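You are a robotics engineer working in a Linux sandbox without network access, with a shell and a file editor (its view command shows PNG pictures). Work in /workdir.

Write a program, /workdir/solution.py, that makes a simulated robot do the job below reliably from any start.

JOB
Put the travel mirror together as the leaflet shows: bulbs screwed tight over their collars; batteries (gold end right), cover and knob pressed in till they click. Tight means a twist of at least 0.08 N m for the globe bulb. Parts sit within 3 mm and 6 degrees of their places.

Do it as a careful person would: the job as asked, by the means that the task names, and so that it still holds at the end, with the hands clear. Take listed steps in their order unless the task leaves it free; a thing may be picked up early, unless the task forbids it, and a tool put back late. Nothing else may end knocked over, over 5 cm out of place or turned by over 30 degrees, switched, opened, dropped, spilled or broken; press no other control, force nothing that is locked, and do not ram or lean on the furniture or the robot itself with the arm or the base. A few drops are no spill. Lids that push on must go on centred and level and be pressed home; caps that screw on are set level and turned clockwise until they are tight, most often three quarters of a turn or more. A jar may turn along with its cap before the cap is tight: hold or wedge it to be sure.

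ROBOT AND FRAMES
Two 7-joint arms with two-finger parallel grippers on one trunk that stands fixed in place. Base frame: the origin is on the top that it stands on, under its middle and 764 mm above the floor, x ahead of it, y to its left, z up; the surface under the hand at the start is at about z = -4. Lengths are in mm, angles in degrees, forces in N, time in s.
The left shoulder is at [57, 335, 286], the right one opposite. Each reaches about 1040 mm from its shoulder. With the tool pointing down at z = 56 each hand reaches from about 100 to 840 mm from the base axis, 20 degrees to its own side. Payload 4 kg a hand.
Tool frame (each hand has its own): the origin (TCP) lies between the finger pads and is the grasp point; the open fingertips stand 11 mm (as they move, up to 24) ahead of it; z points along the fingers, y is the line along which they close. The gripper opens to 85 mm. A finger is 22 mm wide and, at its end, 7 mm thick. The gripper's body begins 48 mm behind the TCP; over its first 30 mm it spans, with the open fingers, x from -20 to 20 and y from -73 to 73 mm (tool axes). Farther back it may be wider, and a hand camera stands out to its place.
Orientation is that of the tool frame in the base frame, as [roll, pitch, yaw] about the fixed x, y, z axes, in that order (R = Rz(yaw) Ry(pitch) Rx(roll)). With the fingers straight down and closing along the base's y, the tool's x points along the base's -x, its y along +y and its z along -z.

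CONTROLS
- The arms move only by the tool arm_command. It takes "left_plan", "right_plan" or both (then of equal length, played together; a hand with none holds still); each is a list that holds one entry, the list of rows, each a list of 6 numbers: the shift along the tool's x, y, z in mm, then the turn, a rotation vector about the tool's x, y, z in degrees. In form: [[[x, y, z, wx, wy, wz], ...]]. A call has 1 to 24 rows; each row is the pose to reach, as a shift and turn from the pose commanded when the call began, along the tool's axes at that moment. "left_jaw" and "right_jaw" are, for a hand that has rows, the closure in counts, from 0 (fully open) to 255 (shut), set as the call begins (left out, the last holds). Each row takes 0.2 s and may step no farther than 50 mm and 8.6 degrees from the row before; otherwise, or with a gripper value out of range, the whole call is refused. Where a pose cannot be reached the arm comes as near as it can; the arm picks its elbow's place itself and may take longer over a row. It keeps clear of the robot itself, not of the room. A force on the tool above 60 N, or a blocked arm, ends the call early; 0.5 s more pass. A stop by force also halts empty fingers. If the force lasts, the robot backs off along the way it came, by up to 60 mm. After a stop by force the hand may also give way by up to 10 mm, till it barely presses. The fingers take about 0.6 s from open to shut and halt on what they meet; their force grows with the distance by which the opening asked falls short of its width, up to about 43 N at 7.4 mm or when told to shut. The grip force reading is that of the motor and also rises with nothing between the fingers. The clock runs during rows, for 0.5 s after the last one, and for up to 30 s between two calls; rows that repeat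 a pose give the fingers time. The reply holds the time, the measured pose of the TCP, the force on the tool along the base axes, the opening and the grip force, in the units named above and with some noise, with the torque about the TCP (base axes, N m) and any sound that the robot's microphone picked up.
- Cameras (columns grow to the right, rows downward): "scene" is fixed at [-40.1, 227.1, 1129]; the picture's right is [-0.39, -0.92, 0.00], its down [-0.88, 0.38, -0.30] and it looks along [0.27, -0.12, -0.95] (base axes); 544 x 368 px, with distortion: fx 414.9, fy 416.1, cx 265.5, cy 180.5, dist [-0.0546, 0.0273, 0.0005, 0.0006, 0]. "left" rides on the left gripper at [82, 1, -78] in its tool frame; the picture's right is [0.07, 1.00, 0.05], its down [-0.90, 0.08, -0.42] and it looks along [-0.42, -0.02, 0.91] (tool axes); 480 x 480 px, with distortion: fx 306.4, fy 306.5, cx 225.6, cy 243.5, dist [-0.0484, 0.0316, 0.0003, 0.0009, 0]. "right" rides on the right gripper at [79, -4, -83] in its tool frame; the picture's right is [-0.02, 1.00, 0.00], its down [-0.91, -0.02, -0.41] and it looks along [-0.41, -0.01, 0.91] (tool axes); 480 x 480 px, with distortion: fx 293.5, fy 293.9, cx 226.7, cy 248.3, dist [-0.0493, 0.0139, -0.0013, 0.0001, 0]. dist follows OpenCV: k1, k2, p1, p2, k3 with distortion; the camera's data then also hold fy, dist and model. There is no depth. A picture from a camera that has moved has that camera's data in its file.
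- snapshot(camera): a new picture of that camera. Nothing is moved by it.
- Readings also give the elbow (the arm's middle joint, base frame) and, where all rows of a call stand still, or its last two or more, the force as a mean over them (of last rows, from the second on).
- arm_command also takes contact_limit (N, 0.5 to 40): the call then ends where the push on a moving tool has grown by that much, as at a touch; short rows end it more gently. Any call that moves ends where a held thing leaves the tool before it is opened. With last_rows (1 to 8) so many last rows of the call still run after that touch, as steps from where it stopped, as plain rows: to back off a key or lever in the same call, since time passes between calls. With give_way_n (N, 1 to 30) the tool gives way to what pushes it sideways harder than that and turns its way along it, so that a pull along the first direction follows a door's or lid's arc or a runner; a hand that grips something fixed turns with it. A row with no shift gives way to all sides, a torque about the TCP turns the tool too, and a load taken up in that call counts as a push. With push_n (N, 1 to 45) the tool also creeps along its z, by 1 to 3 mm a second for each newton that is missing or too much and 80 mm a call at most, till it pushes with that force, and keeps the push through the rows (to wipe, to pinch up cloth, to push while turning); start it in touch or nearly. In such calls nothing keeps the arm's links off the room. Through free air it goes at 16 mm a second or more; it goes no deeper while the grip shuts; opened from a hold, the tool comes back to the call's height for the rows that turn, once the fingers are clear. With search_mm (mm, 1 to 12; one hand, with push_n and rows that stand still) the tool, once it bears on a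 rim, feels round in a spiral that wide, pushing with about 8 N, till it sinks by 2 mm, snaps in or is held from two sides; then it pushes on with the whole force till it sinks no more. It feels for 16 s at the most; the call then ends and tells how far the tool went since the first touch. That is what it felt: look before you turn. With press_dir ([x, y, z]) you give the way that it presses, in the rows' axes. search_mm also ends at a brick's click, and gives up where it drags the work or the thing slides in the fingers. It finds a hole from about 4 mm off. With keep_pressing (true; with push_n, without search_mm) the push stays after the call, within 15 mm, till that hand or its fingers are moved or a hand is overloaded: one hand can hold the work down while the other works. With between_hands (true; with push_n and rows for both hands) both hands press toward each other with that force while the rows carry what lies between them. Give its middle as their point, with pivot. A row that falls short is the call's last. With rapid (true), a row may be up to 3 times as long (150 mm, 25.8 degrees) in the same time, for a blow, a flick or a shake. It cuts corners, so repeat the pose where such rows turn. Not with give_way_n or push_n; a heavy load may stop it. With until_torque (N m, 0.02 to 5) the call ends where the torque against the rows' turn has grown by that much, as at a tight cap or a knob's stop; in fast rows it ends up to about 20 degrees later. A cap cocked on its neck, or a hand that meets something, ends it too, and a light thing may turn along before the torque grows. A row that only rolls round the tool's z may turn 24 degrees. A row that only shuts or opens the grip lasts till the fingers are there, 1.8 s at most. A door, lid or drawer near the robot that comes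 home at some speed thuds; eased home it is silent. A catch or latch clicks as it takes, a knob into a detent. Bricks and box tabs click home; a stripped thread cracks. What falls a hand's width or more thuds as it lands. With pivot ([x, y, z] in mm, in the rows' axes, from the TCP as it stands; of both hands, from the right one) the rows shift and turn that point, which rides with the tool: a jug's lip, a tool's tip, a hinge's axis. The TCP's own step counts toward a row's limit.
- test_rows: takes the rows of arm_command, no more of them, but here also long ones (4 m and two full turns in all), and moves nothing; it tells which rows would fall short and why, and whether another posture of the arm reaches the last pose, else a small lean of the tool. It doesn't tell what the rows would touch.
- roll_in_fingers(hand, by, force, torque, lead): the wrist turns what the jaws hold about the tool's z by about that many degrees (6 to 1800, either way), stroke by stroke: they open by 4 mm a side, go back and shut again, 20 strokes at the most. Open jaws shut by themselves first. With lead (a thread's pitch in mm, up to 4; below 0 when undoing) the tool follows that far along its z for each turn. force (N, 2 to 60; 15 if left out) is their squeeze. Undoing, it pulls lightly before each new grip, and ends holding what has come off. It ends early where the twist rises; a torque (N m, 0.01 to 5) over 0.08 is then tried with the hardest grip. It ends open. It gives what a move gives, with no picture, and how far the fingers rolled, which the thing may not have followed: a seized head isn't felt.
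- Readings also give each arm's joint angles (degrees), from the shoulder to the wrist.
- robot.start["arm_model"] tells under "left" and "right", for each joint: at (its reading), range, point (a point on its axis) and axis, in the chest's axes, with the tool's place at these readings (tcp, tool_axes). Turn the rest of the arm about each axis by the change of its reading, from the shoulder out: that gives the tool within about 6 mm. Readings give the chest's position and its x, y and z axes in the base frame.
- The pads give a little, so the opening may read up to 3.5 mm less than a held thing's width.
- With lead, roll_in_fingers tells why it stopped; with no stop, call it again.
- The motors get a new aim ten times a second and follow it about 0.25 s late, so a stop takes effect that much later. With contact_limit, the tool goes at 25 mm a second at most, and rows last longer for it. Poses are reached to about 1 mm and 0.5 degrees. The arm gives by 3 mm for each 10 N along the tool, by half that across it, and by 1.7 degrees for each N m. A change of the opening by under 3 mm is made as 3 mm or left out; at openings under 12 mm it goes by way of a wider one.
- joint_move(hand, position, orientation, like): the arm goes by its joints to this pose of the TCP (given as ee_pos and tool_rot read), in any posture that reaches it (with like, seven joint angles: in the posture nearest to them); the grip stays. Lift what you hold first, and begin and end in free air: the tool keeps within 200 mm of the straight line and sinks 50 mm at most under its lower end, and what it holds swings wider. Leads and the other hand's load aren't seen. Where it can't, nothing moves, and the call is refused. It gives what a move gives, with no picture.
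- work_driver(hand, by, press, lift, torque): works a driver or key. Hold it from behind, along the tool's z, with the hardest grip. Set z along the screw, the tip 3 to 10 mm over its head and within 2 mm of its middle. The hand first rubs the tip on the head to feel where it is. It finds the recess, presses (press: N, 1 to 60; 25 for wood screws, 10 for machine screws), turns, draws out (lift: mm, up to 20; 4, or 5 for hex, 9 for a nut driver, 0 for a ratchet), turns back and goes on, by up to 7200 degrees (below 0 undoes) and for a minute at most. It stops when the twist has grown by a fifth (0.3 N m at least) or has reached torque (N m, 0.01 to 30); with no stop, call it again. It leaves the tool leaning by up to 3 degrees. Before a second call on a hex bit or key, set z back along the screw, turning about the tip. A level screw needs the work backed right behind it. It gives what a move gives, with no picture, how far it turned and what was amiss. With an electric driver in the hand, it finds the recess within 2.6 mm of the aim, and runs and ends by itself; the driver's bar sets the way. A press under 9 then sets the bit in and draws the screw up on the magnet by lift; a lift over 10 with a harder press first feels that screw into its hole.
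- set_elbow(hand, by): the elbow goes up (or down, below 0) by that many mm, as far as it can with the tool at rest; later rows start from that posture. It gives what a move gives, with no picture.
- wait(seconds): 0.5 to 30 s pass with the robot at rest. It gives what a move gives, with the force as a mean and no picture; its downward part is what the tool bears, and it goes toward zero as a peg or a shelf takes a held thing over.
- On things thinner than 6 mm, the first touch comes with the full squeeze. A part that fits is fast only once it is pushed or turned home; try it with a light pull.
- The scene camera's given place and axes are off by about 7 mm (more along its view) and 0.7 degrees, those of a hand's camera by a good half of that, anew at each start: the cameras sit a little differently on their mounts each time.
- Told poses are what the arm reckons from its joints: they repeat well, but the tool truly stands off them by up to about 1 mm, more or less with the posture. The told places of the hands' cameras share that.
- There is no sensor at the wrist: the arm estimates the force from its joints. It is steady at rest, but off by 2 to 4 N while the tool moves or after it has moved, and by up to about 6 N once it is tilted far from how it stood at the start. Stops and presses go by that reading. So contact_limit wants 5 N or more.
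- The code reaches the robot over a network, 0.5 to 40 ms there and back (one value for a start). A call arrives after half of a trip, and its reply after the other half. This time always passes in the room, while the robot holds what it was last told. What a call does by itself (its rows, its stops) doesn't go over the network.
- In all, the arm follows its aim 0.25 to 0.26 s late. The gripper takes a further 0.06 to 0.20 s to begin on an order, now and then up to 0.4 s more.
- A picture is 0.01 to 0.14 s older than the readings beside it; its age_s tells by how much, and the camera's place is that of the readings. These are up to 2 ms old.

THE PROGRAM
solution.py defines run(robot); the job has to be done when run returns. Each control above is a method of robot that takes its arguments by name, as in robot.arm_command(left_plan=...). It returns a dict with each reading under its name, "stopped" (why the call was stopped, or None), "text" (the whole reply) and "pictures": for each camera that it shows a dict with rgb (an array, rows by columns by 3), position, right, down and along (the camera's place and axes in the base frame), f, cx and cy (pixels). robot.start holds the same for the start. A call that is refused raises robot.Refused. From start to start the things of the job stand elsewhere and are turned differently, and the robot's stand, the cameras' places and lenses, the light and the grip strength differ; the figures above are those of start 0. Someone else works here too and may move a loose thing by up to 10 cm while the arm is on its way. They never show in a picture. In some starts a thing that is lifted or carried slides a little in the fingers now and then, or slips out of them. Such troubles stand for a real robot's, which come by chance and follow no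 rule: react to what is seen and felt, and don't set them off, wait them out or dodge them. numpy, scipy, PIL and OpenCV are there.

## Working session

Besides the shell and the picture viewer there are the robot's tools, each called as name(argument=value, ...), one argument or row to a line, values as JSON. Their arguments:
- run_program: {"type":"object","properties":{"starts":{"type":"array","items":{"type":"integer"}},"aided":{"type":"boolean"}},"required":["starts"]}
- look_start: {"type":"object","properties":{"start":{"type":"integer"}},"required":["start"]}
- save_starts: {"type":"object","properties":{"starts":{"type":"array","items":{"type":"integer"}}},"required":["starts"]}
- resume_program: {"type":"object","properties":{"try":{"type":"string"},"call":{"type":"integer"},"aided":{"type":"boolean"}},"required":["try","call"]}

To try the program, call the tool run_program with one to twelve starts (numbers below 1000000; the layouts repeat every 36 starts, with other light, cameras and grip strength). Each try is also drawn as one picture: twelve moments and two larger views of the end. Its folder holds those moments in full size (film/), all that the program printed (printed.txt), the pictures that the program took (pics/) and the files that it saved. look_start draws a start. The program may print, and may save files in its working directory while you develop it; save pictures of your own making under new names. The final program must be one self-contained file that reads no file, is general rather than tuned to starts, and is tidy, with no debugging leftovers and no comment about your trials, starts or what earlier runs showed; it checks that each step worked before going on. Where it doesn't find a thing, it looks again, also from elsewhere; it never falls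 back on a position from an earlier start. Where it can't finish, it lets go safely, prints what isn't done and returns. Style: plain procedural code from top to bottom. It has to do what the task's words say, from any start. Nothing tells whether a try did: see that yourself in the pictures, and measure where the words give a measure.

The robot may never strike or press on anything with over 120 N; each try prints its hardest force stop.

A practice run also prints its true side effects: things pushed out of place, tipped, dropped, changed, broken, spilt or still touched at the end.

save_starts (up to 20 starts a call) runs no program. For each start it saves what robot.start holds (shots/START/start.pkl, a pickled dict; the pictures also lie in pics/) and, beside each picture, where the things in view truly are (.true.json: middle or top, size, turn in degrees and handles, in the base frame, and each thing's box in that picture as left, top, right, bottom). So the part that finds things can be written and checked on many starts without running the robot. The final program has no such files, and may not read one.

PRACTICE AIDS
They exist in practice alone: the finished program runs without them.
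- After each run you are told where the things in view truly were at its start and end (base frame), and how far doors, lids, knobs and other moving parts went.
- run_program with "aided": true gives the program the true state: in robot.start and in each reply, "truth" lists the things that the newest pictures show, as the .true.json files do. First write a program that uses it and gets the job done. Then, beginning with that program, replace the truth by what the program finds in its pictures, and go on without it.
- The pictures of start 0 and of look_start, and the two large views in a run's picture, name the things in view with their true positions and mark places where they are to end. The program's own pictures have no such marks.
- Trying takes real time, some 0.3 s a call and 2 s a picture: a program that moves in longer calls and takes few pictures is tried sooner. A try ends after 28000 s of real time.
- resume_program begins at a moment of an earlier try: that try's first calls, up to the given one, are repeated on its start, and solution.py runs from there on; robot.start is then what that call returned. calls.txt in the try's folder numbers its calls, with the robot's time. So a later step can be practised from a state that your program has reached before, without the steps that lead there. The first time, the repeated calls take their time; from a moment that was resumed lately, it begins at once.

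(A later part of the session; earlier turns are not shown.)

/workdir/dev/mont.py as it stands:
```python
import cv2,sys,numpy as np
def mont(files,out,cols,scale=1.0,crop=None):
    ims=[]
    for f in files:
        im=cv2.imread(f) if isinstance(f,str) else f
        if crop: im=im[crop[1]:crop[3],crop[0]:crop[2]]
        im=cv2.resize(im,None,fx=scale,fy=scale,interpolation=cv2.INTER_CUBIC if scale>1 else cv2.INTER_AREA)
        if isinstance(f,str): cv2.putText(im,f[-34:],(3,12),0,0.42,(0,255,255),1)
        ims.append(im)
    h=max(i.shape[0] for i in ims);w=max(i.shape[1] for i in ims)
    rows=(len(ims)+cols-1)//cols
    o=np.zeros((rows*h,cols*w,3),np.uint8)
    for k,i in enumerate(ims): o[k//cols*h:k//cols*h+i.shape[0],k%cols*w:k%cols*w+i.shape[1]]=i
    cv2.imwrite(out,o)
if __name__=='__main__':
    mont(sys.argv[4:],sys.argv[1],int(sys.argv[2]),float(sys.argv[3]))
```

run_program(
  starts=[0],
  aided=true,
)

```text
start 0: the program ran to its end; ended at 52 s after 46 calls; force stops 0; side effects: none; picture: runs/005_start0/film.png
truly, at the start (base frame, mm): travel mirror middle [328.0, 94.0, 22.0], turned -92.0 degrees; chrome collar middle [285.0, -116.0, 12.0], turned -92.0 degrees; chrome collar middle [144.0, -297.0, 4.0], turned -9.0 degrees; chrome collar middle [59.0, -180.0, 4.0], turned 16.0 degrees; chrome collar middle [75.0, -66.0, 4.0], turned 162.0 degrees; chrome collar middle [217.0, -300.0, 12.0], turned -76.0 degrees; chrome collar middle [217.0, -242.0, 12.0], turned -92.0 degrees; globe bulb middle [447.0, 321.0, 34.0], turned -92.0 degrees; globe bulb middle [489.0, 198.0, 23.0], turned 179.0 degrees; globe bulb middle [350.0, 474.0, 23.0], turned -94.0 degrees; globe bulb middle [496.0, 389.0, 25.0], turned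 -15.0 degrees; globe bulb middle [501.0, 456.0, 23.0], turned 23.0 degrees; globe bulb middle [436.0, 471.0, 23.0], turned -110.0 degrees; battery middle [364.0, -117.0, 11.0], turned -2.0 degrees; battery middle [363.0, -164.0, 11.0], turned 178.0 degrees; battery middle [362.0, -211.0, 11.0], turned 178.0 degrees
truly, at the end (base frame, mm): travel mirror middle [328.0, 94.0, 22.0], turned -92.0 degrees; chrome collar middle [285.0, -116.0, 12.0], turned -92.0 degrees; chrome collar middle [144.0, -297.0, 4.0], turned -9.0 degrees; chrome collar middle [59.0, -180.0, 4.0], turned 16.0 degrees; chrome collar middle [75.0, -66.0, 4.0], turned 162.0 degrees; chrome collar middle [217.0, -300.0, 12.0], turned -76.0 degrees; chrome collar middle [217.0, -242.0, 12.0], turned -92.0 degrees; globe bulb middle [447.0, 321.0, 34.0], turned -92.0 degrees; globe bulb middle [489.0, 198.0, 23.0], turned 179.0 degrees; globe bulb middle [350.0, 474.0, 23.0], turned -94.0 degrees; globe bulb middle [496.0, 389.0, 25.0], turned -15.0 degrees; globe bulb middle [501.0, 456.0, 23.0], turned 23.0 degrees; globe bulb middle [436.0, 471.0, 23.0], turned -110.0 degrees; battery middle [364.0, -117.0, 11.0], turned -2.0 degrees; battery middle [363.0, -164.0, 11.0], turned 178.0 degrees; battery middle [362.0, -211.0, 11.0], turned 178.0 degrees
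4, -0.07, 0.16], 'right_opening': 85.3, 'right_grip_force': 0.1, 'right_joint angles': [17.3, 5.4, 14.0, 102.4, -1.4, 72.3, 86.9], 'right_elbow': [101.0, -323.1, 705.1], 'chest position': [-0.0, -0.0, 285.9], 'chest axes': [[1.0, 0.0, 0.0], [0.0, 1.0, 0.0], [0.0, 0.0, 1.0]], 'truth': [{'name': 'travel mirror', 'centre': [328.0, 94.0, 22.0], 'size': [301.0, 254.0, 36.0], 'yaw': -92.0, 'tilt': 0, 'foot_top_z': [5.0, 40.0]}, {'name': 'chrome collar', 'centre': [285.0, -116.0, 12.0], 'size': [32.0, 32.0, 15.0], 'yaw': -92.0, 'tilt': 0, 'foot_top_z': [5.0, 19.0]}, {'name': 'chrome collar', 'centre': [144.0, -297.0, 4.0], 'size': [32.0, 32.0, 15.0], 'yaw': -9.0, 'tilt': 0, 'foot_top_z': [-4.0, 11.0]}, {'name': 'chrome collar', 'centre': [59.0, -180.0, 4.0], 'size': [32.0, 32.0, 15.0], 'yaw': 16.0, 'tilt': 0, 'foot_top_z': [-4.0, 11.0]}, {'name': 'chrome collar', 'centre': [75.0, -66.0, 4.0], 'size': [32.0, 32.0, 15.0], 'yaw': 162.0, 'tilt': 0, 'foot_top_z': [-4.0, 11.0]}, {'name': 'chrome collar', 'centre': [217.0, -300.0, 12.0], 'size': [32.0, 32.0, 15.0], 'yaw': -76.0, 'tilt': 0, 'foot_top_z': [5.0, 19.0]}, {'name': 'chrome collar', 'centre': [217.0, -242.0, 12.0], 'size': [32.0, 32.0, 15.0], 'yaw': -92.0, 'tilt': 0, 'foot_top_z': [5.0, 19.0]}, {'name': 'globe bulb', 'centre': [447.0, 321.0, 34.0], 'size': [38.0, 38.0, 53.0], 'yaw': -92.0, 'tilt': 0, 'foot_top_z': [7.0, 60.0]}, {'name': 'globe bulb', 'centre': [489.0, 198.0, 23.0], 'size': [38.0, 38.0, 53.0], 'yaw': 179.0, 'tilt': 90, 'foot_top_z': [5.0, 42.0]}, {'name': 'globe bulb', 'centre': [350.0, 474.0, 23.0], 'size': [38.0, 38.0, 53.0], 'yaw': -94.0, 'tilt': 90, 'foot_top_z': [5.0, 42.0]}, {'name': 'globe bulb', 'centre': [496.0, 389.0, 25.0], 'size': [38.0, 38.0, 53.0], 'yaw': -15.0, 'tilt': 98, 'foot_top_z': [3.0, 47.0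]}, {'name': 'globe bulb', 'centre': [501.0, 456.0, 23.0], 'size': [38.0, 38.0, 53.0], 'yaw': 23.0, 'tilt': 90, 'foot_top_z': [5.0, 42.0]}, {'name': 'globe bulb', 'centre': [436.0, 471.0, 23.0], 'size': [38.0, 38.0, 53.0], 'yaw': -110.0, 'tilt': 90, 'foot_top_z': [5.0, 42.0]}, {'name': 'battery', 'centre': [364.0, -117.0, 11.0], 'size': [47.0, 13.0, 13.0], 'yaw': -2.0, 'tilt': 8, 'foot_top_z': [4.0, 19.0]}, {'name': 'battery', 'centre': [363.0, -164.0, 11.0], 'size': [47.0, 13.0, 13.0], 'yaw': 178.0, 'tilt': 8, 'foot_top_z': [4.0, 19.0]}, {'name': 'battery', 'centre': [362.0, -211.0, 11.0], 'size': [47.0, 13.0, 13.0], 'yaw': 178.0, 'tilt': 8, 'foot_top_z': [4.0, 19.0]}], 'pictures': {}}
```

```bash
cd /workdir/runs/005_start0; ls . pics | head -80 | tr '\n' ' '; cut -c1-420 printed.txt; grep -n "test_rows" -A0 calls.txt | cut -c1-400; head -5 calls.txt | cut -c1-300
```

```text
.: bat1.pkl bat2.pkl bat3.pkl batt.pkl batt2.pkl bulb.pkl calls.txt collar.pkl collar2.pkl cover.pkl film film.png knob.pkl knob2.pkl leaf1.pkl leaf2.pkl mir.pkl parts.pkl pics printed.txt shaft.pkl shaft2.pkl sock.pkl sock2.pkl solution.py tray.pkl  pics: 000_left.json 000_left.png 000_right.json 000_right.png 000_scene.json 000_scene.png 003_left.json 003_left.png 006_left.json 006_left.png 008_left.json 008_left.png 010_left.json 010_left.png 013_left.json 013_left.png 015_left.json 015_left.png 017_left.json 017_left.png 020_left.json 020_left.png 022_left.json 022_left.png 024_left.json 024_left.png 027_left.json 027_left.png 029_left.json 029_left.png 031_left.json 031_left.png 035_right.json 035_right.png 037_right.json 037_right.png 040_right.json 040_right.png 042_right.json 042_right.png 044_right.json 044_right.png 047_right.json 047_right.png 049_right.json 049_right.png ['Refused',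 'start']
[{'name': 'travel mirror', 'centre': [328.0, 94.0, 22.0], 'size': [301.0, 254.0, 36.0], 'yaw': -92.0, 'tilt': 0, 'foot_top_z': [5.0, 40.0]}, {'name': 'chrome collar', 'centre': [285.0, -116.0, 12.0], 'size': [32.0, 32.0, 15.0], 'yaw': -92.0, 'tilt': 0, 'foot_top_z': [5.0, 19.0]}, {'name': 'chrome collar', 'centre': [144.0, -297.0, 4.0], 'size': [32.0, 32.0, 15.0], 'yaw': -9.0, 'tilt': 0, 'foot_top_z': [-4.0, 11.0]}, 
1.1668367385864258 {'stopped': None, 'text': "t: 1.5\nleft_ee_pos: [463.2, 284.3, 278.1]\nleft_tool_rot: [179.9, -0.1, -180.0]\nleft_force: [0.1, -0.1, 0.1]\nleft_torque: [0.02, 0.01, 0.0]\nleft_opening: 85.3\nleft_grip_force: 0.1\nleft_joint angles: [-31.5, 23.5, -54.1, 92.9, 19.7, 73.8, 154.1]\nleft_elbow: [195.2, 422.2, 674.0]\nright_ee_pos: [349.1, -250.6, 300.3]\nright_tool_rot: [179.8, 0.2, 179.9]\nright_force:
leaf1[489.7 150.  260.7] t 3.3 [489.7, 149.8, 261.2] [-179.7, 24.9, -180.0] F [-0.1, 0.1, -0.1] T [0.03, -0.24, -0.03] op 85.3 0.0 stop None ["left joints allow a turn about the tool's z of: [80.0, -320.0]"]
leaf2[489.7  20.  260.7] t 5.0 [489.8, 19.4, 259.1] [179.6, 25.1, 179.9] F [-0.3, -0.9, -0.8] T [0.24, -0.19, 0.07] op 85.3 0.0 stop None ["left joints allow a turn about the tool's z of: [80.0, -360.0]"]
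mir[366.9  94.  303.7] t 7.4 [367.6, 94.6, 304.6] [-180.0, -23.8, 180.0] F [0.0, 0.2, -2.2] T [-0.02, 0.0, -0.12] op 85.3 0.0 stop None ["left joints allow a turn about the tool's z of: [80.0, -340.0]"]
bat1[274.8 150.   94.1] t 9.5 [273.6, 150.0, 94.0] [-179.7, -24.3, 179.8] F [-3.1, 0.1, -0.4] T [0.12, -0.41, -0.05] op 85.3 0.1 stop None ["left joints allow a turn about the tool's z of: [110.0, -360.0]"]
bat2[274.8  60.   94.1] t 11.1 [274.3, 59.2, 94.0] [179.8, -24.0, -179.8] F [-2.4, 1.2, -1.7] T [-0.2, -0.44, -0.04] op 85.3 0.0 stop None ["left joints allow a turn about the tool's z of: [110.0, -360.0]"]
shaft[274.8 -25.   84.1] t 12.6 [275.3, -24.8, 83.9] [179.8, -24.0, -179.8] F [-2.3, 1.3, -2.4] T [-0.17, -0.26, 0.05] op 85.3 0.0 stop None ["left joints allow a turn about the tool's z of: [100.0, -360.0]"]
bat3[243.4 110.   88.9] t 14.7 [243.7, 110.5, 88.3] [-179.7, 10.3, -179.9] F [-1.2, 0.2, -0.8] T [0.01, -0.36, 0.0] op 85.3 0.1 stop None ["left joints allow a turn about the tool's z of: [130.0, -360.0]"]
shaft2[243.4 -25.   88.9] t 16.4 [243.5, -24.9, 88.3] [-179.9, 9.8, 180.0] F [-0.7, 1.2, -1.1] T [-0.19, -0.24, -0.14] op 85.3 0.1 stop None ["left joints allow a turn about the tool's z of: [130.0, -310.0]"]
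sock[339.8 215.   84.1] t 18.8 [340.4, 214.4, 85.2] [179.9, -24.0, 180.0] F [-1.4, -0.7, -2.3] T [0.14, -0.19, -0.14] op 85.3 0.0 stop None ["left joints allow a turn about the tool's z of: [90.0, -360.0]"]
sock2[308.4 215.   88.9] t 20.8 [308.2, 215.0, 89.2] [179.9, 10.0, 180.0] F [0.1, 0.6, -1.3] T [-0.11, -0.14, -0.16] op 85.3 0.1 stop None ["left joints allow a turn about the tool's z of: [110.0, -360.0]"]
tray[439.  400.  273.7] t 23.8 [439.2, 400.0, 273.5] [-180.0, -24.1, 179.8] F [-2.3, 0.6, -1.7] T [-0.19, -0.28, -0.1] op 85.3 0.1 stop None ["left joints allow a turn about the tool's z of: [30.0, -360.0]"]
bulb[389.7 474.  104. ] t 25.7 [389.9, 473.5, 103.7] [-180.0, -24.1, 179.8] F [-3.7, 0.9, -1.3] T [-0.16, -0.55, 0.1] op 85.3 0.1 stop None ["left joints allow a turn about the tool's z of: [40.0, -360.0]"]
cover[221.2 400.  227.5] t 28.1 [221.5, 399.7, 226.7] [-180.0, -9.7, -179.8] F [-2.0, 1.8, -1.2] T [-0.26, -0.29, -0.05] op 85.3 0.1 stop None ["left joints allow a turn about the tool's z of: [80.0, -360.0]"]
parts[ 338.9 -200.   283.7] t 31.5 [339.0, -200.5, 283.8] [-179.9, -23.8, -179.7] F [-0.2, -1.4, 0.5] T [0.11, -0.02, -0.12] op 85.3 0.1 stop None ["right joints allow a turn about the tool's z of: [350.0, -90.0]"]
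batt[ 403.8 -140.    64.1] t 33.7 [403.6, -140.1, 63.7] [179.8, -24.1, 179.9] F [-0.9, -0.4, 1.0] T [-0.08, -0.16, -0.08] op 85.3 0.1 stop None ["right joints allow a turn about the tool's z of: [360.0, -80.0]"]
batt2[ 365.8 -137.9   77.1] t 36.2 [365.4, -137.8, 77.4] [-180.0, 9.5, -130.2] F [0.4, -0.5, -0.4] T [0.13, 0.1, 0.05] op 85.3 0.0 stop None ["right joints allow a turn about the tool's z of: [360.0, -50.0]"]
collar[ 324.8 -116.    64.1] t 38.8 [325.4, -115.3, 64.2] [179.7, -23.8, -179.8] F [-0.6, -0.6, 0.5] T [0.04, -0.12, 0.05] op 85.3 0.1 stop None ["right joints allow a turn about the tool's z of: [360.0, -100.0]"]
collar2[ 287.8 -116.    77.1] t 40.8 [287.5, -116.0, 76.6] [179.9, 9.9, 179.9] F [-1.0, -0.1, -0.4] T [0.03, -0.18, 0.16] op 85.3 0.0 stop None ["right joints allow a turn about the tool's z of: [360.0, -120.0]"]
knob[ 479.8 -150.    74.1] t 43.2 [479.2, -150.5, 74.9] [-179.9, -24.0, 180.0] F [-0.6, -0.2, 0.8] T [-0.19, -0.15, 0.06] op 85.3 0.1 stop None ["right joints allow a turn about the tool's z of: [360.0, -60.0]"]
knob2[ 442.8 -150.    77.1] t 45.1 [443.3, -149.5, 77.0] [179.9, 10.3, 179.9] F [-0.9, -0.7, 0.8] T [0.07, -0.03, 0.06] op 85.3 0.0 stop None ["right joints allow a turn about the tool's z of: [360.0, -90.0]"]
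{'stopped': None, 'text': 'taken', 'taken': '', 'truth': [{'name': 'travel mirror', 'centre': [328.0, 94.0, 22.0], 'size': [301.0, 254.0, 36.0], 'yaw': -92.0, 'tilt': 0, 'foot_top_z': [5.0, 40.0]}, {'name': 'chrome collar', 'centre': [285.0, -116.0, 12.0], 'size': [32.0, 32.0, 15.0], 'yaw': -92.0, 'tilt': 0, 'foot_top_z': [5.0, 19.0]}, {'name': 'chrome collar', 'centre': [144.0, -297.0, 4.0], 'size': [32.0, 32.0, 15.
{'stopped': None, 'text': 'right hand would fall short: row 2, 3 (row 2: joint 4 at its end (1 is at the shoulder); short by 141.0 mm and 0.0 degrees; no clear posture reaches the last pose from here)', 'right hand would fall short': 'row 2, 3 (row 2: joint 4 at its end (1 is at the shoulder); short by 141.0 mm and 0.0 degrees; no clear posture reaches the last pose from here)', 'truth': [{'name': 'travel mirror', 'c
{'stopped': None, 'text': 't: 50.9\nleft_ee_pos: [400.0, 400.0, 300.1]\nleft_tool_rot: [-180.0, -0.1, 179.9]\nleft_force: [-1.2, 1.0, -2.0]\nleft_torque: [-0.22, -0.4, -0.01]\nleft_opening: 85.3\nleft_grip_force: 0.0\nleft_joint angles: [-70.7, 31.8, -91.1, 99.4, 32.1, 82.7, 154.9]\nleft_elbow: [120.0, 538.0, 647.2]\nright_ee_pos: [400.0, -300.6, 299.8]\nright_tool_rot: [179.9, -0.1, 89.8]\nright_force: [-0.4, 0.6, -
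{'stopped': None, 'text': 't: 51.9\nleft_ee_pos: [400.0, 400.0, 300.1]\nleft_tool_rot: [-180.0, -0.1, 179.9]\nleft_force: [-1.2, 0.8, -1.9]\nleft_mean force: [-1.05, 0.81, -1.88]\nleft_torque: [-0.19, -0.4, -0.01]\nleft_opening: 85.3\nleft_grip_force: 0.0\nleft_joint angles: [-70.7, 31.8, -91.1, 99.4, 32.1, 82.7, 154.9]\nleft_elbow: [120.0, 538.0, 647.2]\nright_ee_pos: [400.0, -300.4, 299.7]\nright_tool_rot: [179.9, 
44:44 46.9 s test_rows
1 1.5 s arm_command
2 3.3 s arm_command
3 3.3 s snapshot
4 5.0 s arm_command
5 5.0 s snapshot
```

```bash
cd /workdir; cat > dev/pk.py <<'E'
import pickle,sys,cv2,numpy as np
sys.path.insert(0,'/workdir/dev')
from mont import mont
def pic(f):
    r=pickle.load(open(f,'rb'))
    return list(r['pictures'].values())[0] if 'pictures' in r else r
if __name__=='__main__':
    out,cols,sc,d=sys.argv[1:5]
    ims=[]
    for n in sys.argv[5:]:
        im=np.ascontiguousarray(pic(f'{d}/{n}.pkl')['rgb'][::-1,::-1,::-1]); cv2.putText(im,n,(3,12),0,0.45,(0,255,255),1); ims.append(im)
    mont(ims,out,int(cols),float(sc))
E
python3 dev/pk.py v/a.png 2 2 runs/005_start0 leaf1 leaf2; python3 dev/pk.py v/b.png 3 1.35 runs/005_start0 mir bat1 shaft bat3 shaft2 sock2
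```

```text
(no output)
```

View /workdir/v/a.png

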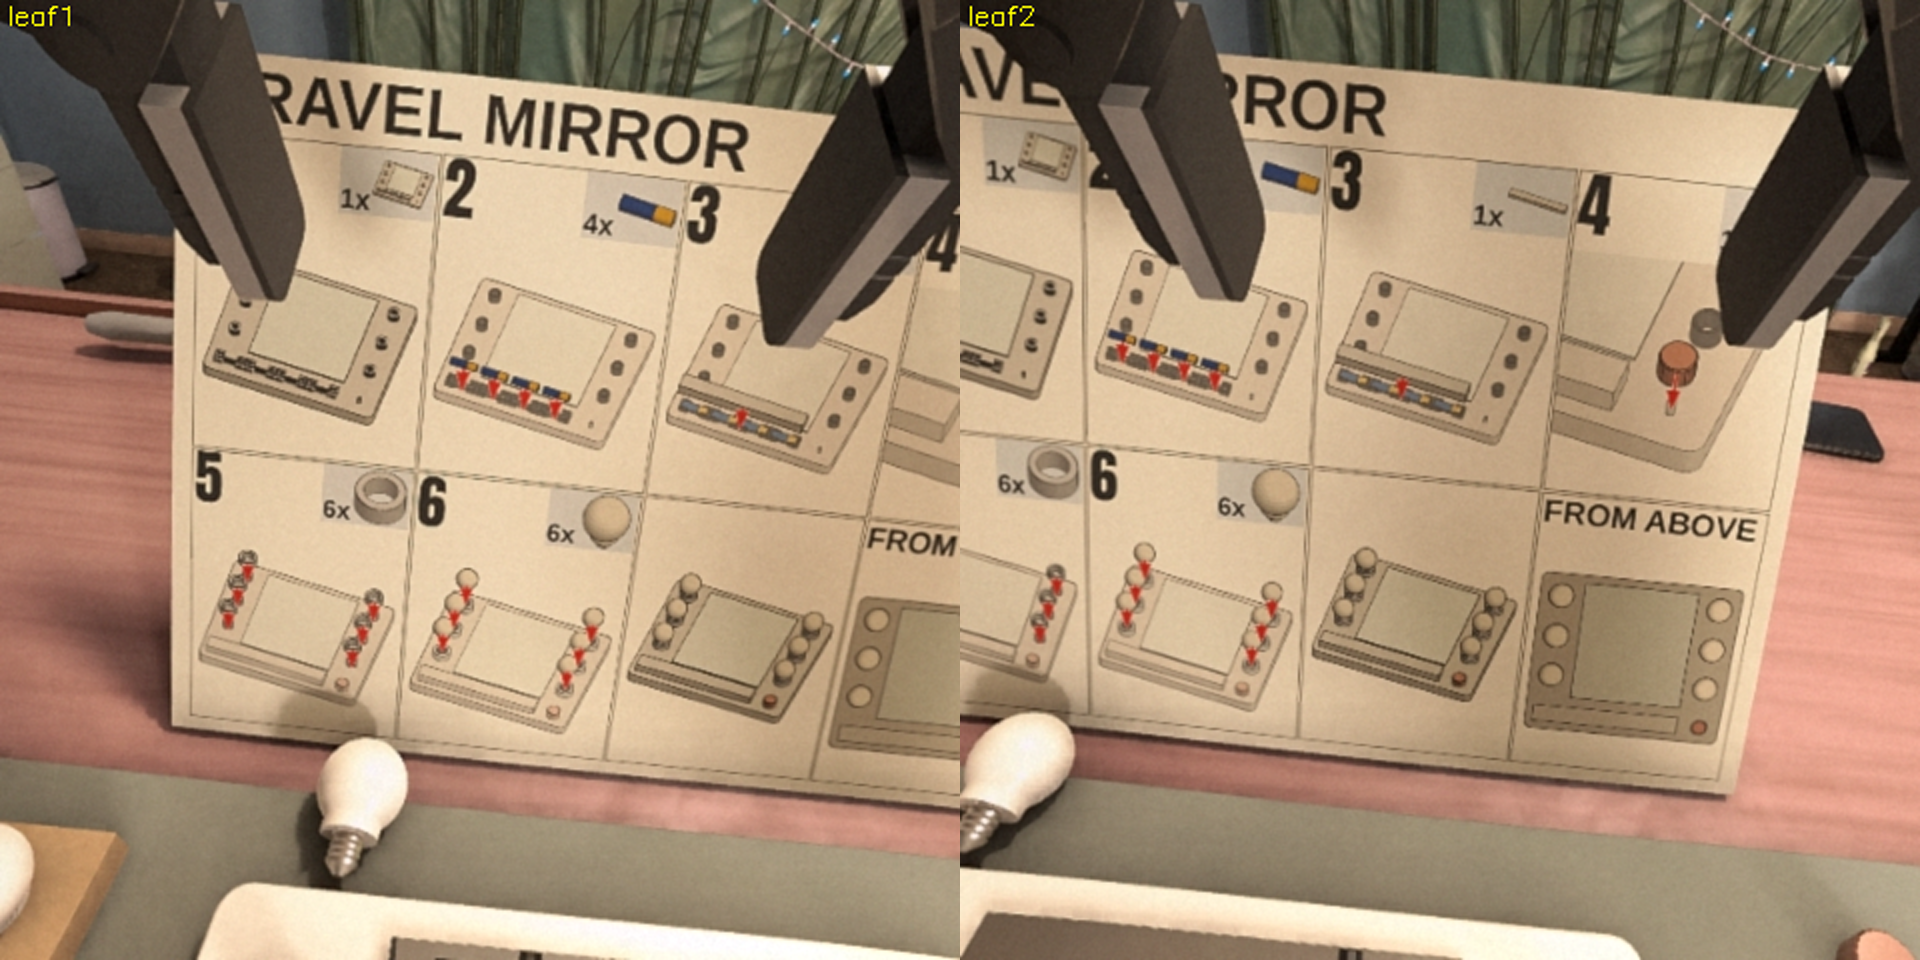

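View /workdir/v/b.png

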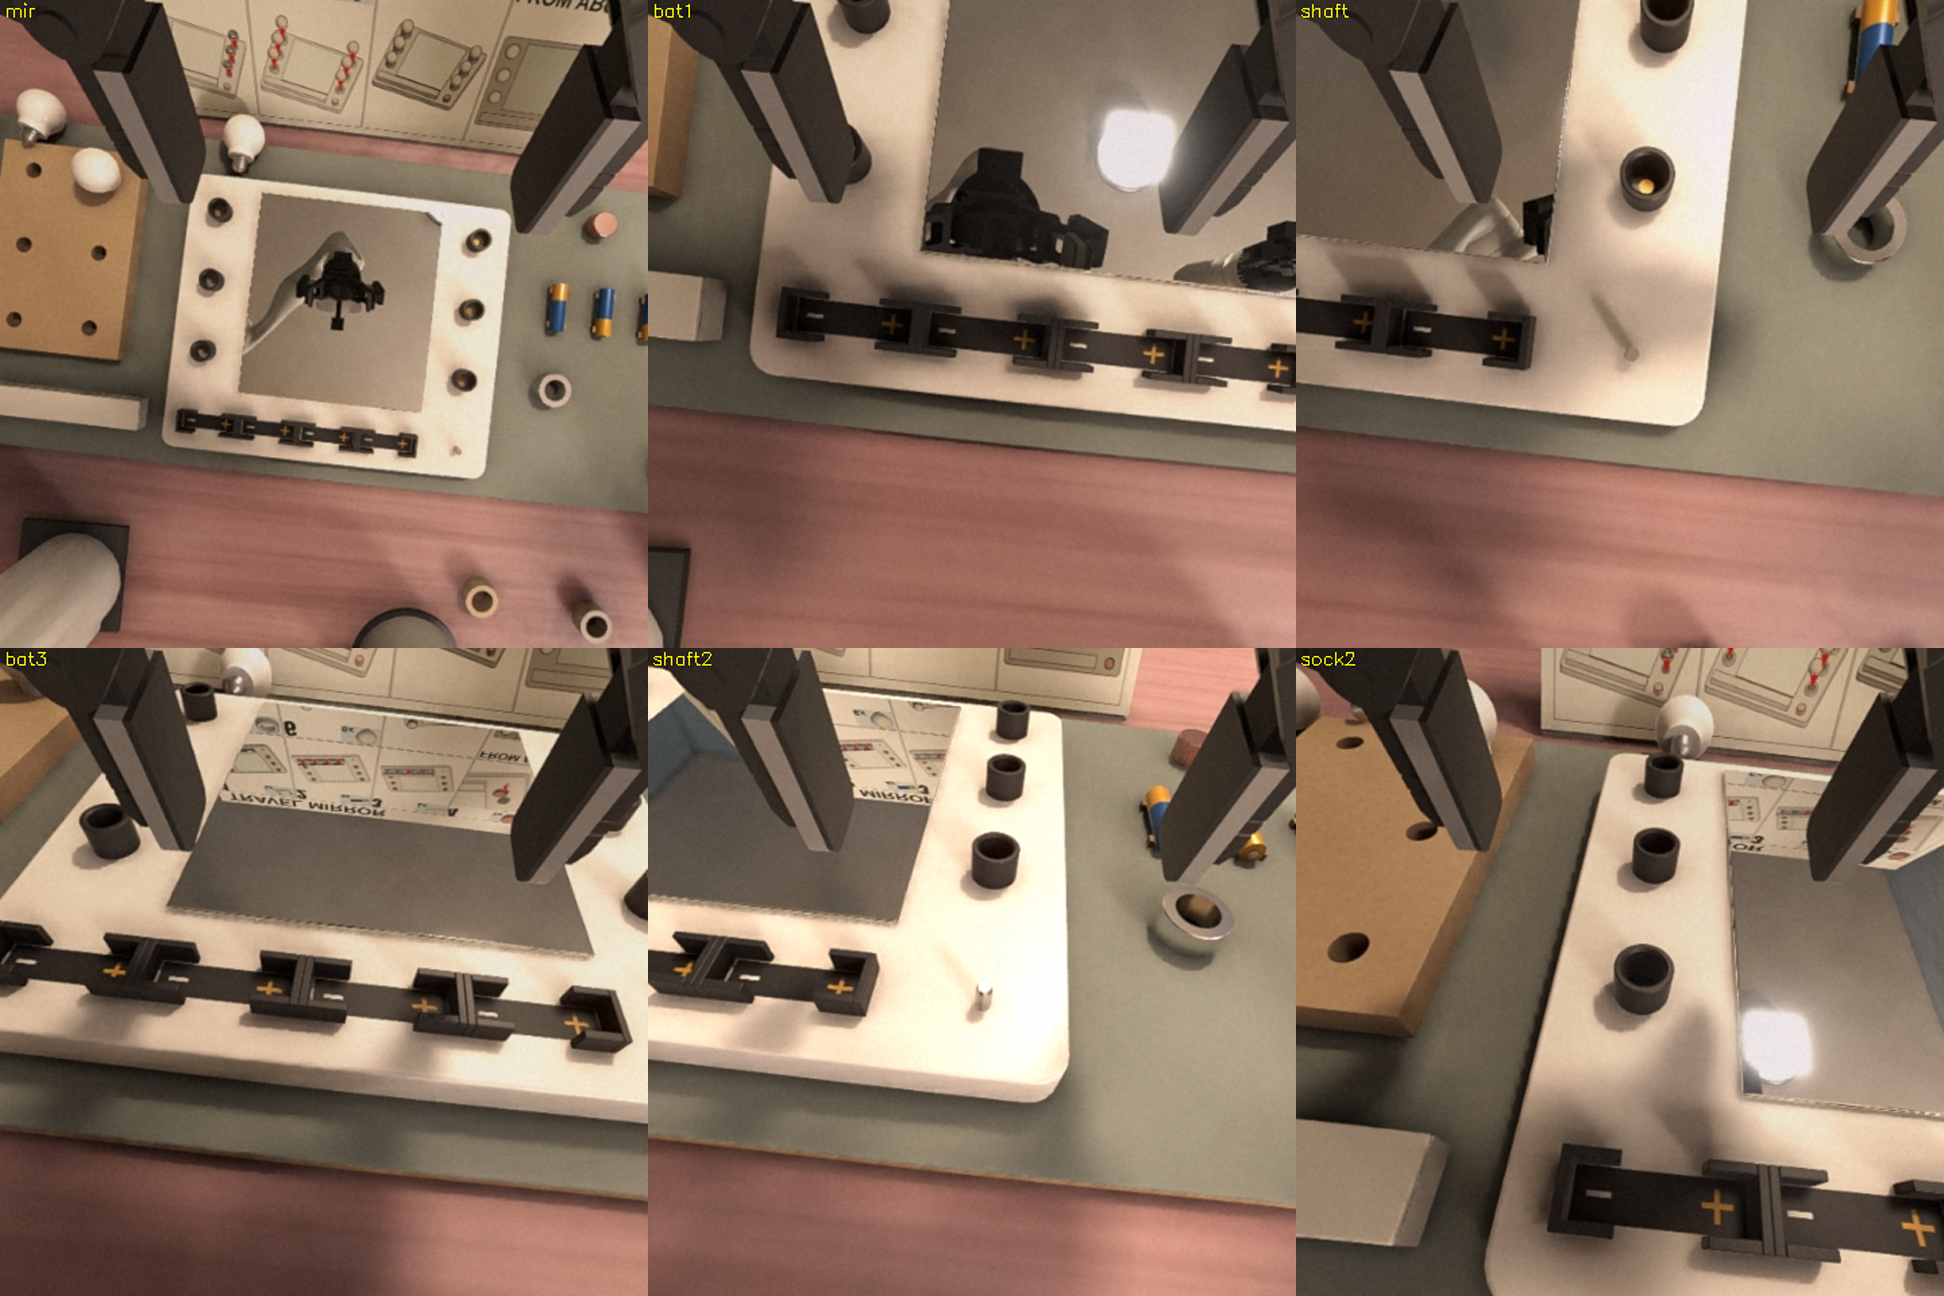

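```bash
cd /workdir; python3 dev/pk.py v/a.png 3 1.35 runs/005_start0 tray bulb cover parts batt batt2 collar collar2 knob2; tail -3 runs/005_start0/printed.txt | sed "s/'truth.*//" | cut -c1-1800 | tail -1
```

```text
{'stopped': None, 'text': 't: 51.9\nleft_ee_pos: [400.0, 400.0, 300.1]\nleft_tool_rot: [-180.0, -0.1, 179.9]\nleft_force: [-1.2, 0.8, -1.9]\nleft_mean force: [-1.05, 0.81, -1.88]\nleft_torque: [-0.19, -0.4, -0.01]\nleft_opening: 85.3\nleft_grip_force: 0.0\nleft_joint angles: [-70.7, 31.8, -91.1, 99.4, 32.1, 82.7, 154.9]\nleft_elbow: [120.0, 538.0, 647.2]\nright_ee_pos: [400.0, -300.4, 299.7]\nright_tool_rot: [179.9, -0.1, 89.9]\nright_force: [-0.7, 0.7, 0.2]\nright_mean force: [-0.54, 0.51, -0.07]\nright_torque: [-0.14, -0.07, 0.16]\nright_opening: 85.3\nright_grip_force: 0.1\nright_joint angles: [17.3, 5.4, 14.0, 102.4, -1.4, 72.3, 86.9]\nright_elbow: [101.0, -323.1, 705.1]\nchest position: [-0.0, -0.0, 285.9]\nchest axes: [[1.0, 0.0, 0.0], [0.0, 1.0, 0.0], [0.0, 0.0, 1.0]]', 't': 51.9, 'left_ee_pos': [400.0, 400.0, 300.1], 'left_tool_rot': [-180.0, -0.1, 179.9], 'left_force': [-1.2, 0.8, -1.9], 'left_mean force': [-1.05, 0.81, -1.88], 'left_torque': [-0.19, -0.4, -0.01], 'left_opening': 85.3, 'left_grip_force': 0.0, 'left_joint angles': [-70.7, 31.8, -91.1, 99.4, 32.1, 82.7, 154.9], 'left_elbow': [120.0, 538.0, 647.2], 'right_ee_pos': [400.0, -300.4, 299.7], 'right_tool_rot': [179.9, -0.1, 89.9], 'right_force': [-0.7, 0.7, 0.2], 'right_mean force': [-0.54, 0.51, -0.07], 'right_torque': [-0.14, -0.07, 0.16], 'right_opening': 85.3, 'right_grip_force': 0.1, 'right_joint angles': [17.3, 5.4, 14.0, 102.4, -1.4, 72.3, 86.9], 'right_elbow': [101.0, -323.1, 705.1], 'chest position': [-0.0, -0.0, 285.9], 'chest axes': [[1.0, 0.0, 0.0], [0.0, 1.0, 0.0], [0.0, 0.0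, 1.0]], 
```

View /workdir/v/a.png

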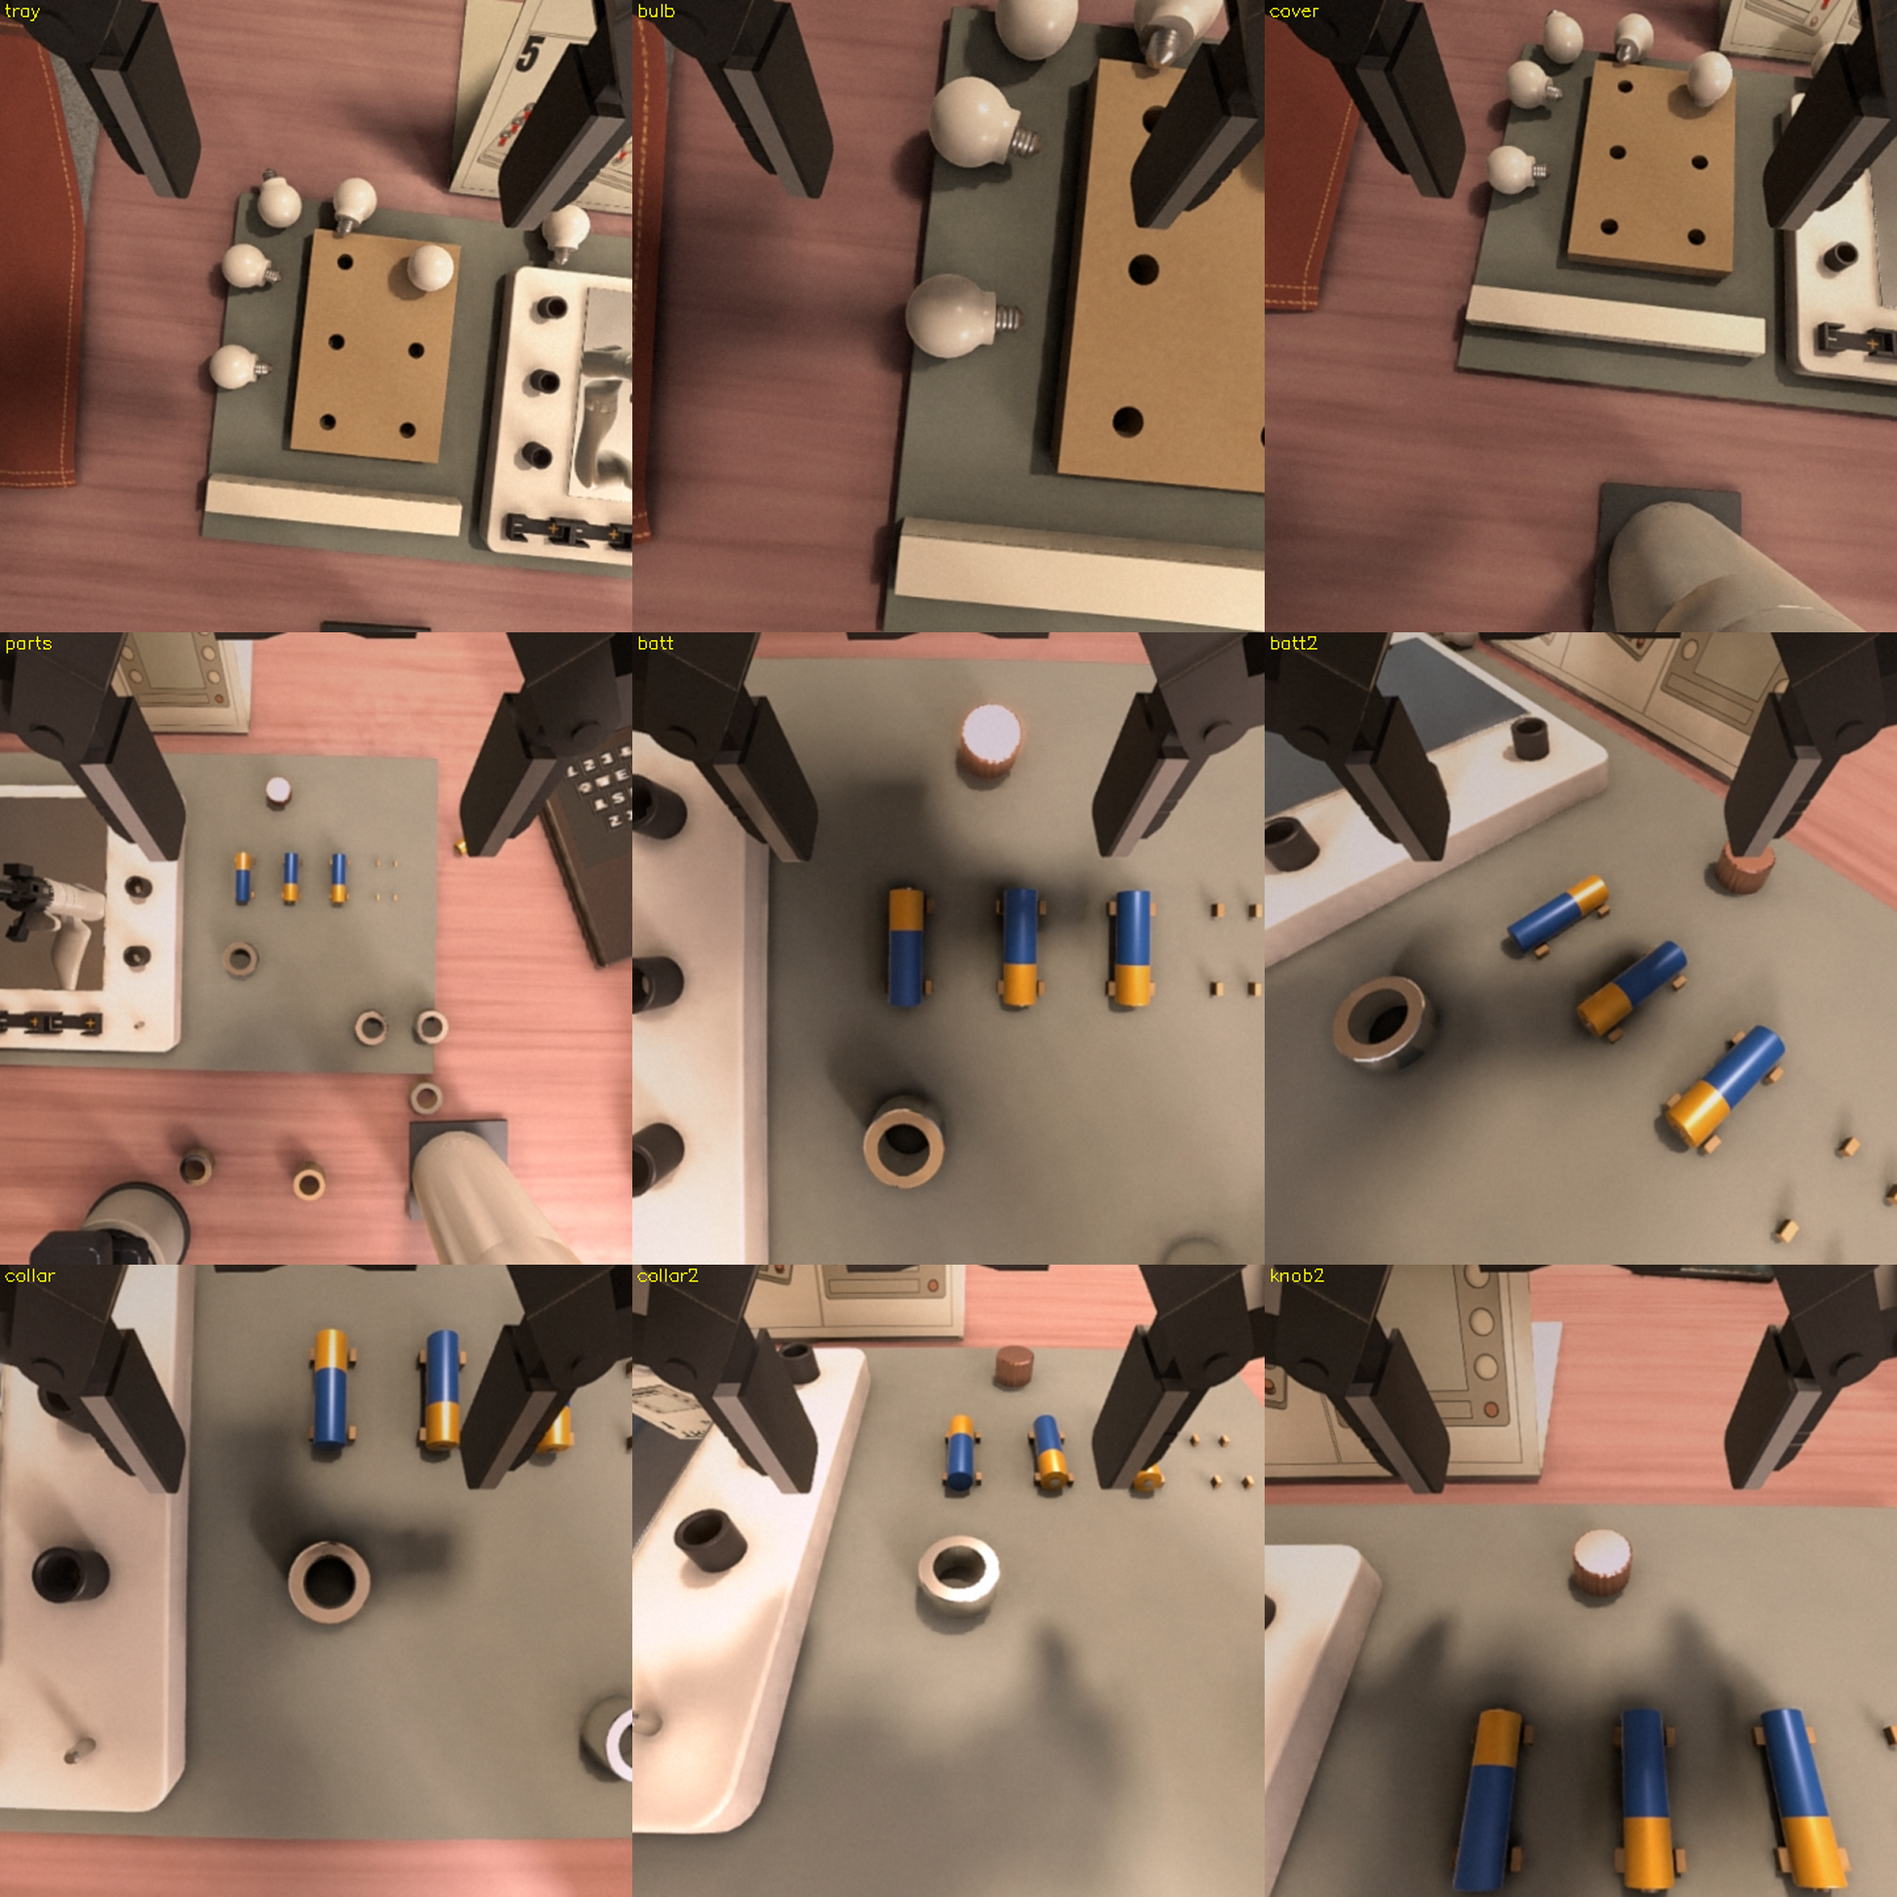

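```bash
cd /workdir; python3 - <<'E'
import json,numpy as np
def th(s): return json.load(open(f'shots/{s}/pics/000_scene.true.json'))['things']
for a,b in [(0,36),(0,72),(1,37),(9,45),(25,61),(25,97)]:
    A={(t['name'],tuple(t['centre']),t['yaw']) for t in th(a)};B={(t['name'],tuple(t['centre']),t['yaw']) for t in th(b)}
    print(a,b,len(A&B),A-B,B-A)
for s in range(36):
    T=th(s); m=T[0]; assert m['name']=='travel mirror'
    c=np.array(m['centre'][:2]); a=np.radians(m['yaw']); R=np.array([[np.cos(a),-np.sin(a)],[np.sin(a),np.cos(a)]])
    o=[];z0=m['foot_top_z'][0]
    for t in T[1:]:
        p=np.array(t['centre'][:2]); q=R.T@(p-c)
        dR=np.linalg.norm(p-[60,-330]);dL=np.linalg.norm(p-[60,330]);d0=np.linalg.norm(p)
        if t['name']=='chrome collar' and (dR<135 or d0<110 or t['tilt']): o.append(f"C({p[0]:.0f},{p[1]:.0f} dR{dR:.0f} d0 {d0:.0f} t{t['tilt']})")
        if t['name']=='globe bulb' and t['tilt'] not in (0,90): o.append(f"B({q[0]:.0f},{q[1]:.0f},{t['centre'][2]-z0:.0f} t{t['tilt']})")
        if t['name'] not in('chrome collar','globe bulb','battery'): o.append(f"{t['name']}({q[0]:.0f},{q[1]:.0f} {t['size']} y{t['yaw']-m['yaw']} t{t['tilt']})")
    print(s,m['size'][0],' '.join(o))
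E
```

```text
0 36 13 {('chrome collar', (75.0, -66.0, 4.0), 162.0), ('battery', (364.0, -117.0, 11.0), -2.0), ('globe bulb', (350.0, 474.0, 23.0), -94.0)} {('chrome collar', (75.0, -67.0, 4.0), 162.0), ('battery', (364.0, -118.0, 11.0), -2.0), ('globe bulb', (351.0, 474.0, 23.0), -94.0)}
0 72 13 {('chrome collar', (75.0, -66.0, 4.0), 162.0), ('battery', (364.0, -117.0, 11.0), -2.0), ('globe bulb', (350.0, 474.0, 23.0), -94.0)} {('chrome collar', (75.0, -67.0, 4.0), 162.0), ('battery', (364.0, -118.0, 11.0), -2.0), ('globe bulb', (351.0, 474.0, 23.0), -94.0)}
1 37 16 set() set()
9 45 16 set() set()
25 61 16 set() set()
25 97 16 set() set()
0 301.0 C(144,-297 dR90 d0 330 t0) C(75,-66 dR264 d0 100 t0) B(-301,158,20 t98)
1 296.0 C(31,-229 dR105 d0 231 t0) C(176,-435 dR156 d0 469 t27) C(-6,-380 dR83 d0 380 t0) B(-215,182,9 t74)
2 315.0 B(-193,-35,16 t67)
3 316.0 B(-285,169,16 t67)
4 318.0 C(160,-246 dR131 d0 293 t0)
5 315.0 C(67,-211 dR119 d0 221 t0) battery cover(-299,-109 [235.0, 28.0, 19.0] y0.0 t0)
6 300.0 C(197,-367 dR142 d0 417 t22) C(77,-239 dR93 d0 251 t0) B(-194,179,21 t168) B(-287,310,7 t66) B(-167,88,17 t75)
7 308.0 C(82,-237 dR96 d0 251 t0) B(-185,74,16 t67) B(-365,-35,16 t67)
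8 296.0 B(-477,135,7 t66)
9 316.0 B(-368,124,17 t75)
10 317.0 C(47,-225 dR106 d0 230 t0) C(274,-296 dR217 d0 403 t19) B(-376,133,16 t67)
11 301.0 B(-313,164,19 t93) B(-362,14,16 t66)
12 309.0 C(113,-220 dR122 d0 247 t0) C(187,-295 dR132 d0 349 t0)
13 309.0 C(72,-67 dR263 d0 98 t0) B(-389,110,16 t66) B(-182,-35,20 t95) B(-378,3,16 t67)
14 313.0 B(-376,65,17 t66) B(-244,162,21 t102)
15 317.0 
16 304.0 C(69,-227 dR103 d0 237 t0) C(154,-258 dR118 d0 300 t0) B(-263,160,20 t99) B(-354,36,15 t67) B(-181,25,20 t98) B(-376,72,18 t91)
17 304.0 C(40,-225 dR107 d0 229 t0) B(-171,111,15 t67)
18 303.0 C(7,88 dR421 d0 88 t0) B(-159,152,16 t67) B(-267,164,20 t99) B(-350,-27,21 t99) B(-187,-4,21 t102)
19 302.0 C(83,-48 dR283 d0 96 t0) B(-327,154,20 t102) B(-171,-47,15 t67) B(-351,0,21 t99)
20 299.0 C(72,-197 dR134 d0 210 t0) B(-181,163,16 t67) B(-369,129,16 t67) B(-167,46,16 t67)
21 310.0 C(126,-269 dR90 d0 297 t0)
22 315.0 
23 300.0 
24 307.0 B(-255,159,21 t99)
25 311.0 B(-372,13,16 t67)
26 301.0 B(-247,191,6 t67) B(-184,-23,20 t99)
27 312.0 B(-369,-22,20 t95) B(-174,-46,15 t67)
28 318.0 
29 302.0 C(79,-62 dR269 d0 100 t0)
30 302.0 B(-184,101,20 t100)
31 310.0 C(39,-242 dR90 d0 245 t0) B(-392,17,16 t67) B(-265,162,16 t67) B(-174,20,16 t67) B(-375,137,16 t67)
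32 317.0 
33 300.0 C(118,-248 dR100 d0 275 t26) B(-355,95,15 t67)
34 313.0 B(-193,52,21 t100)
35 312.0 C(294,-410 dR247 d0 505 t18) C(151,-312 dR93 d0 347 t0) B(-272,191,7 t67)
```

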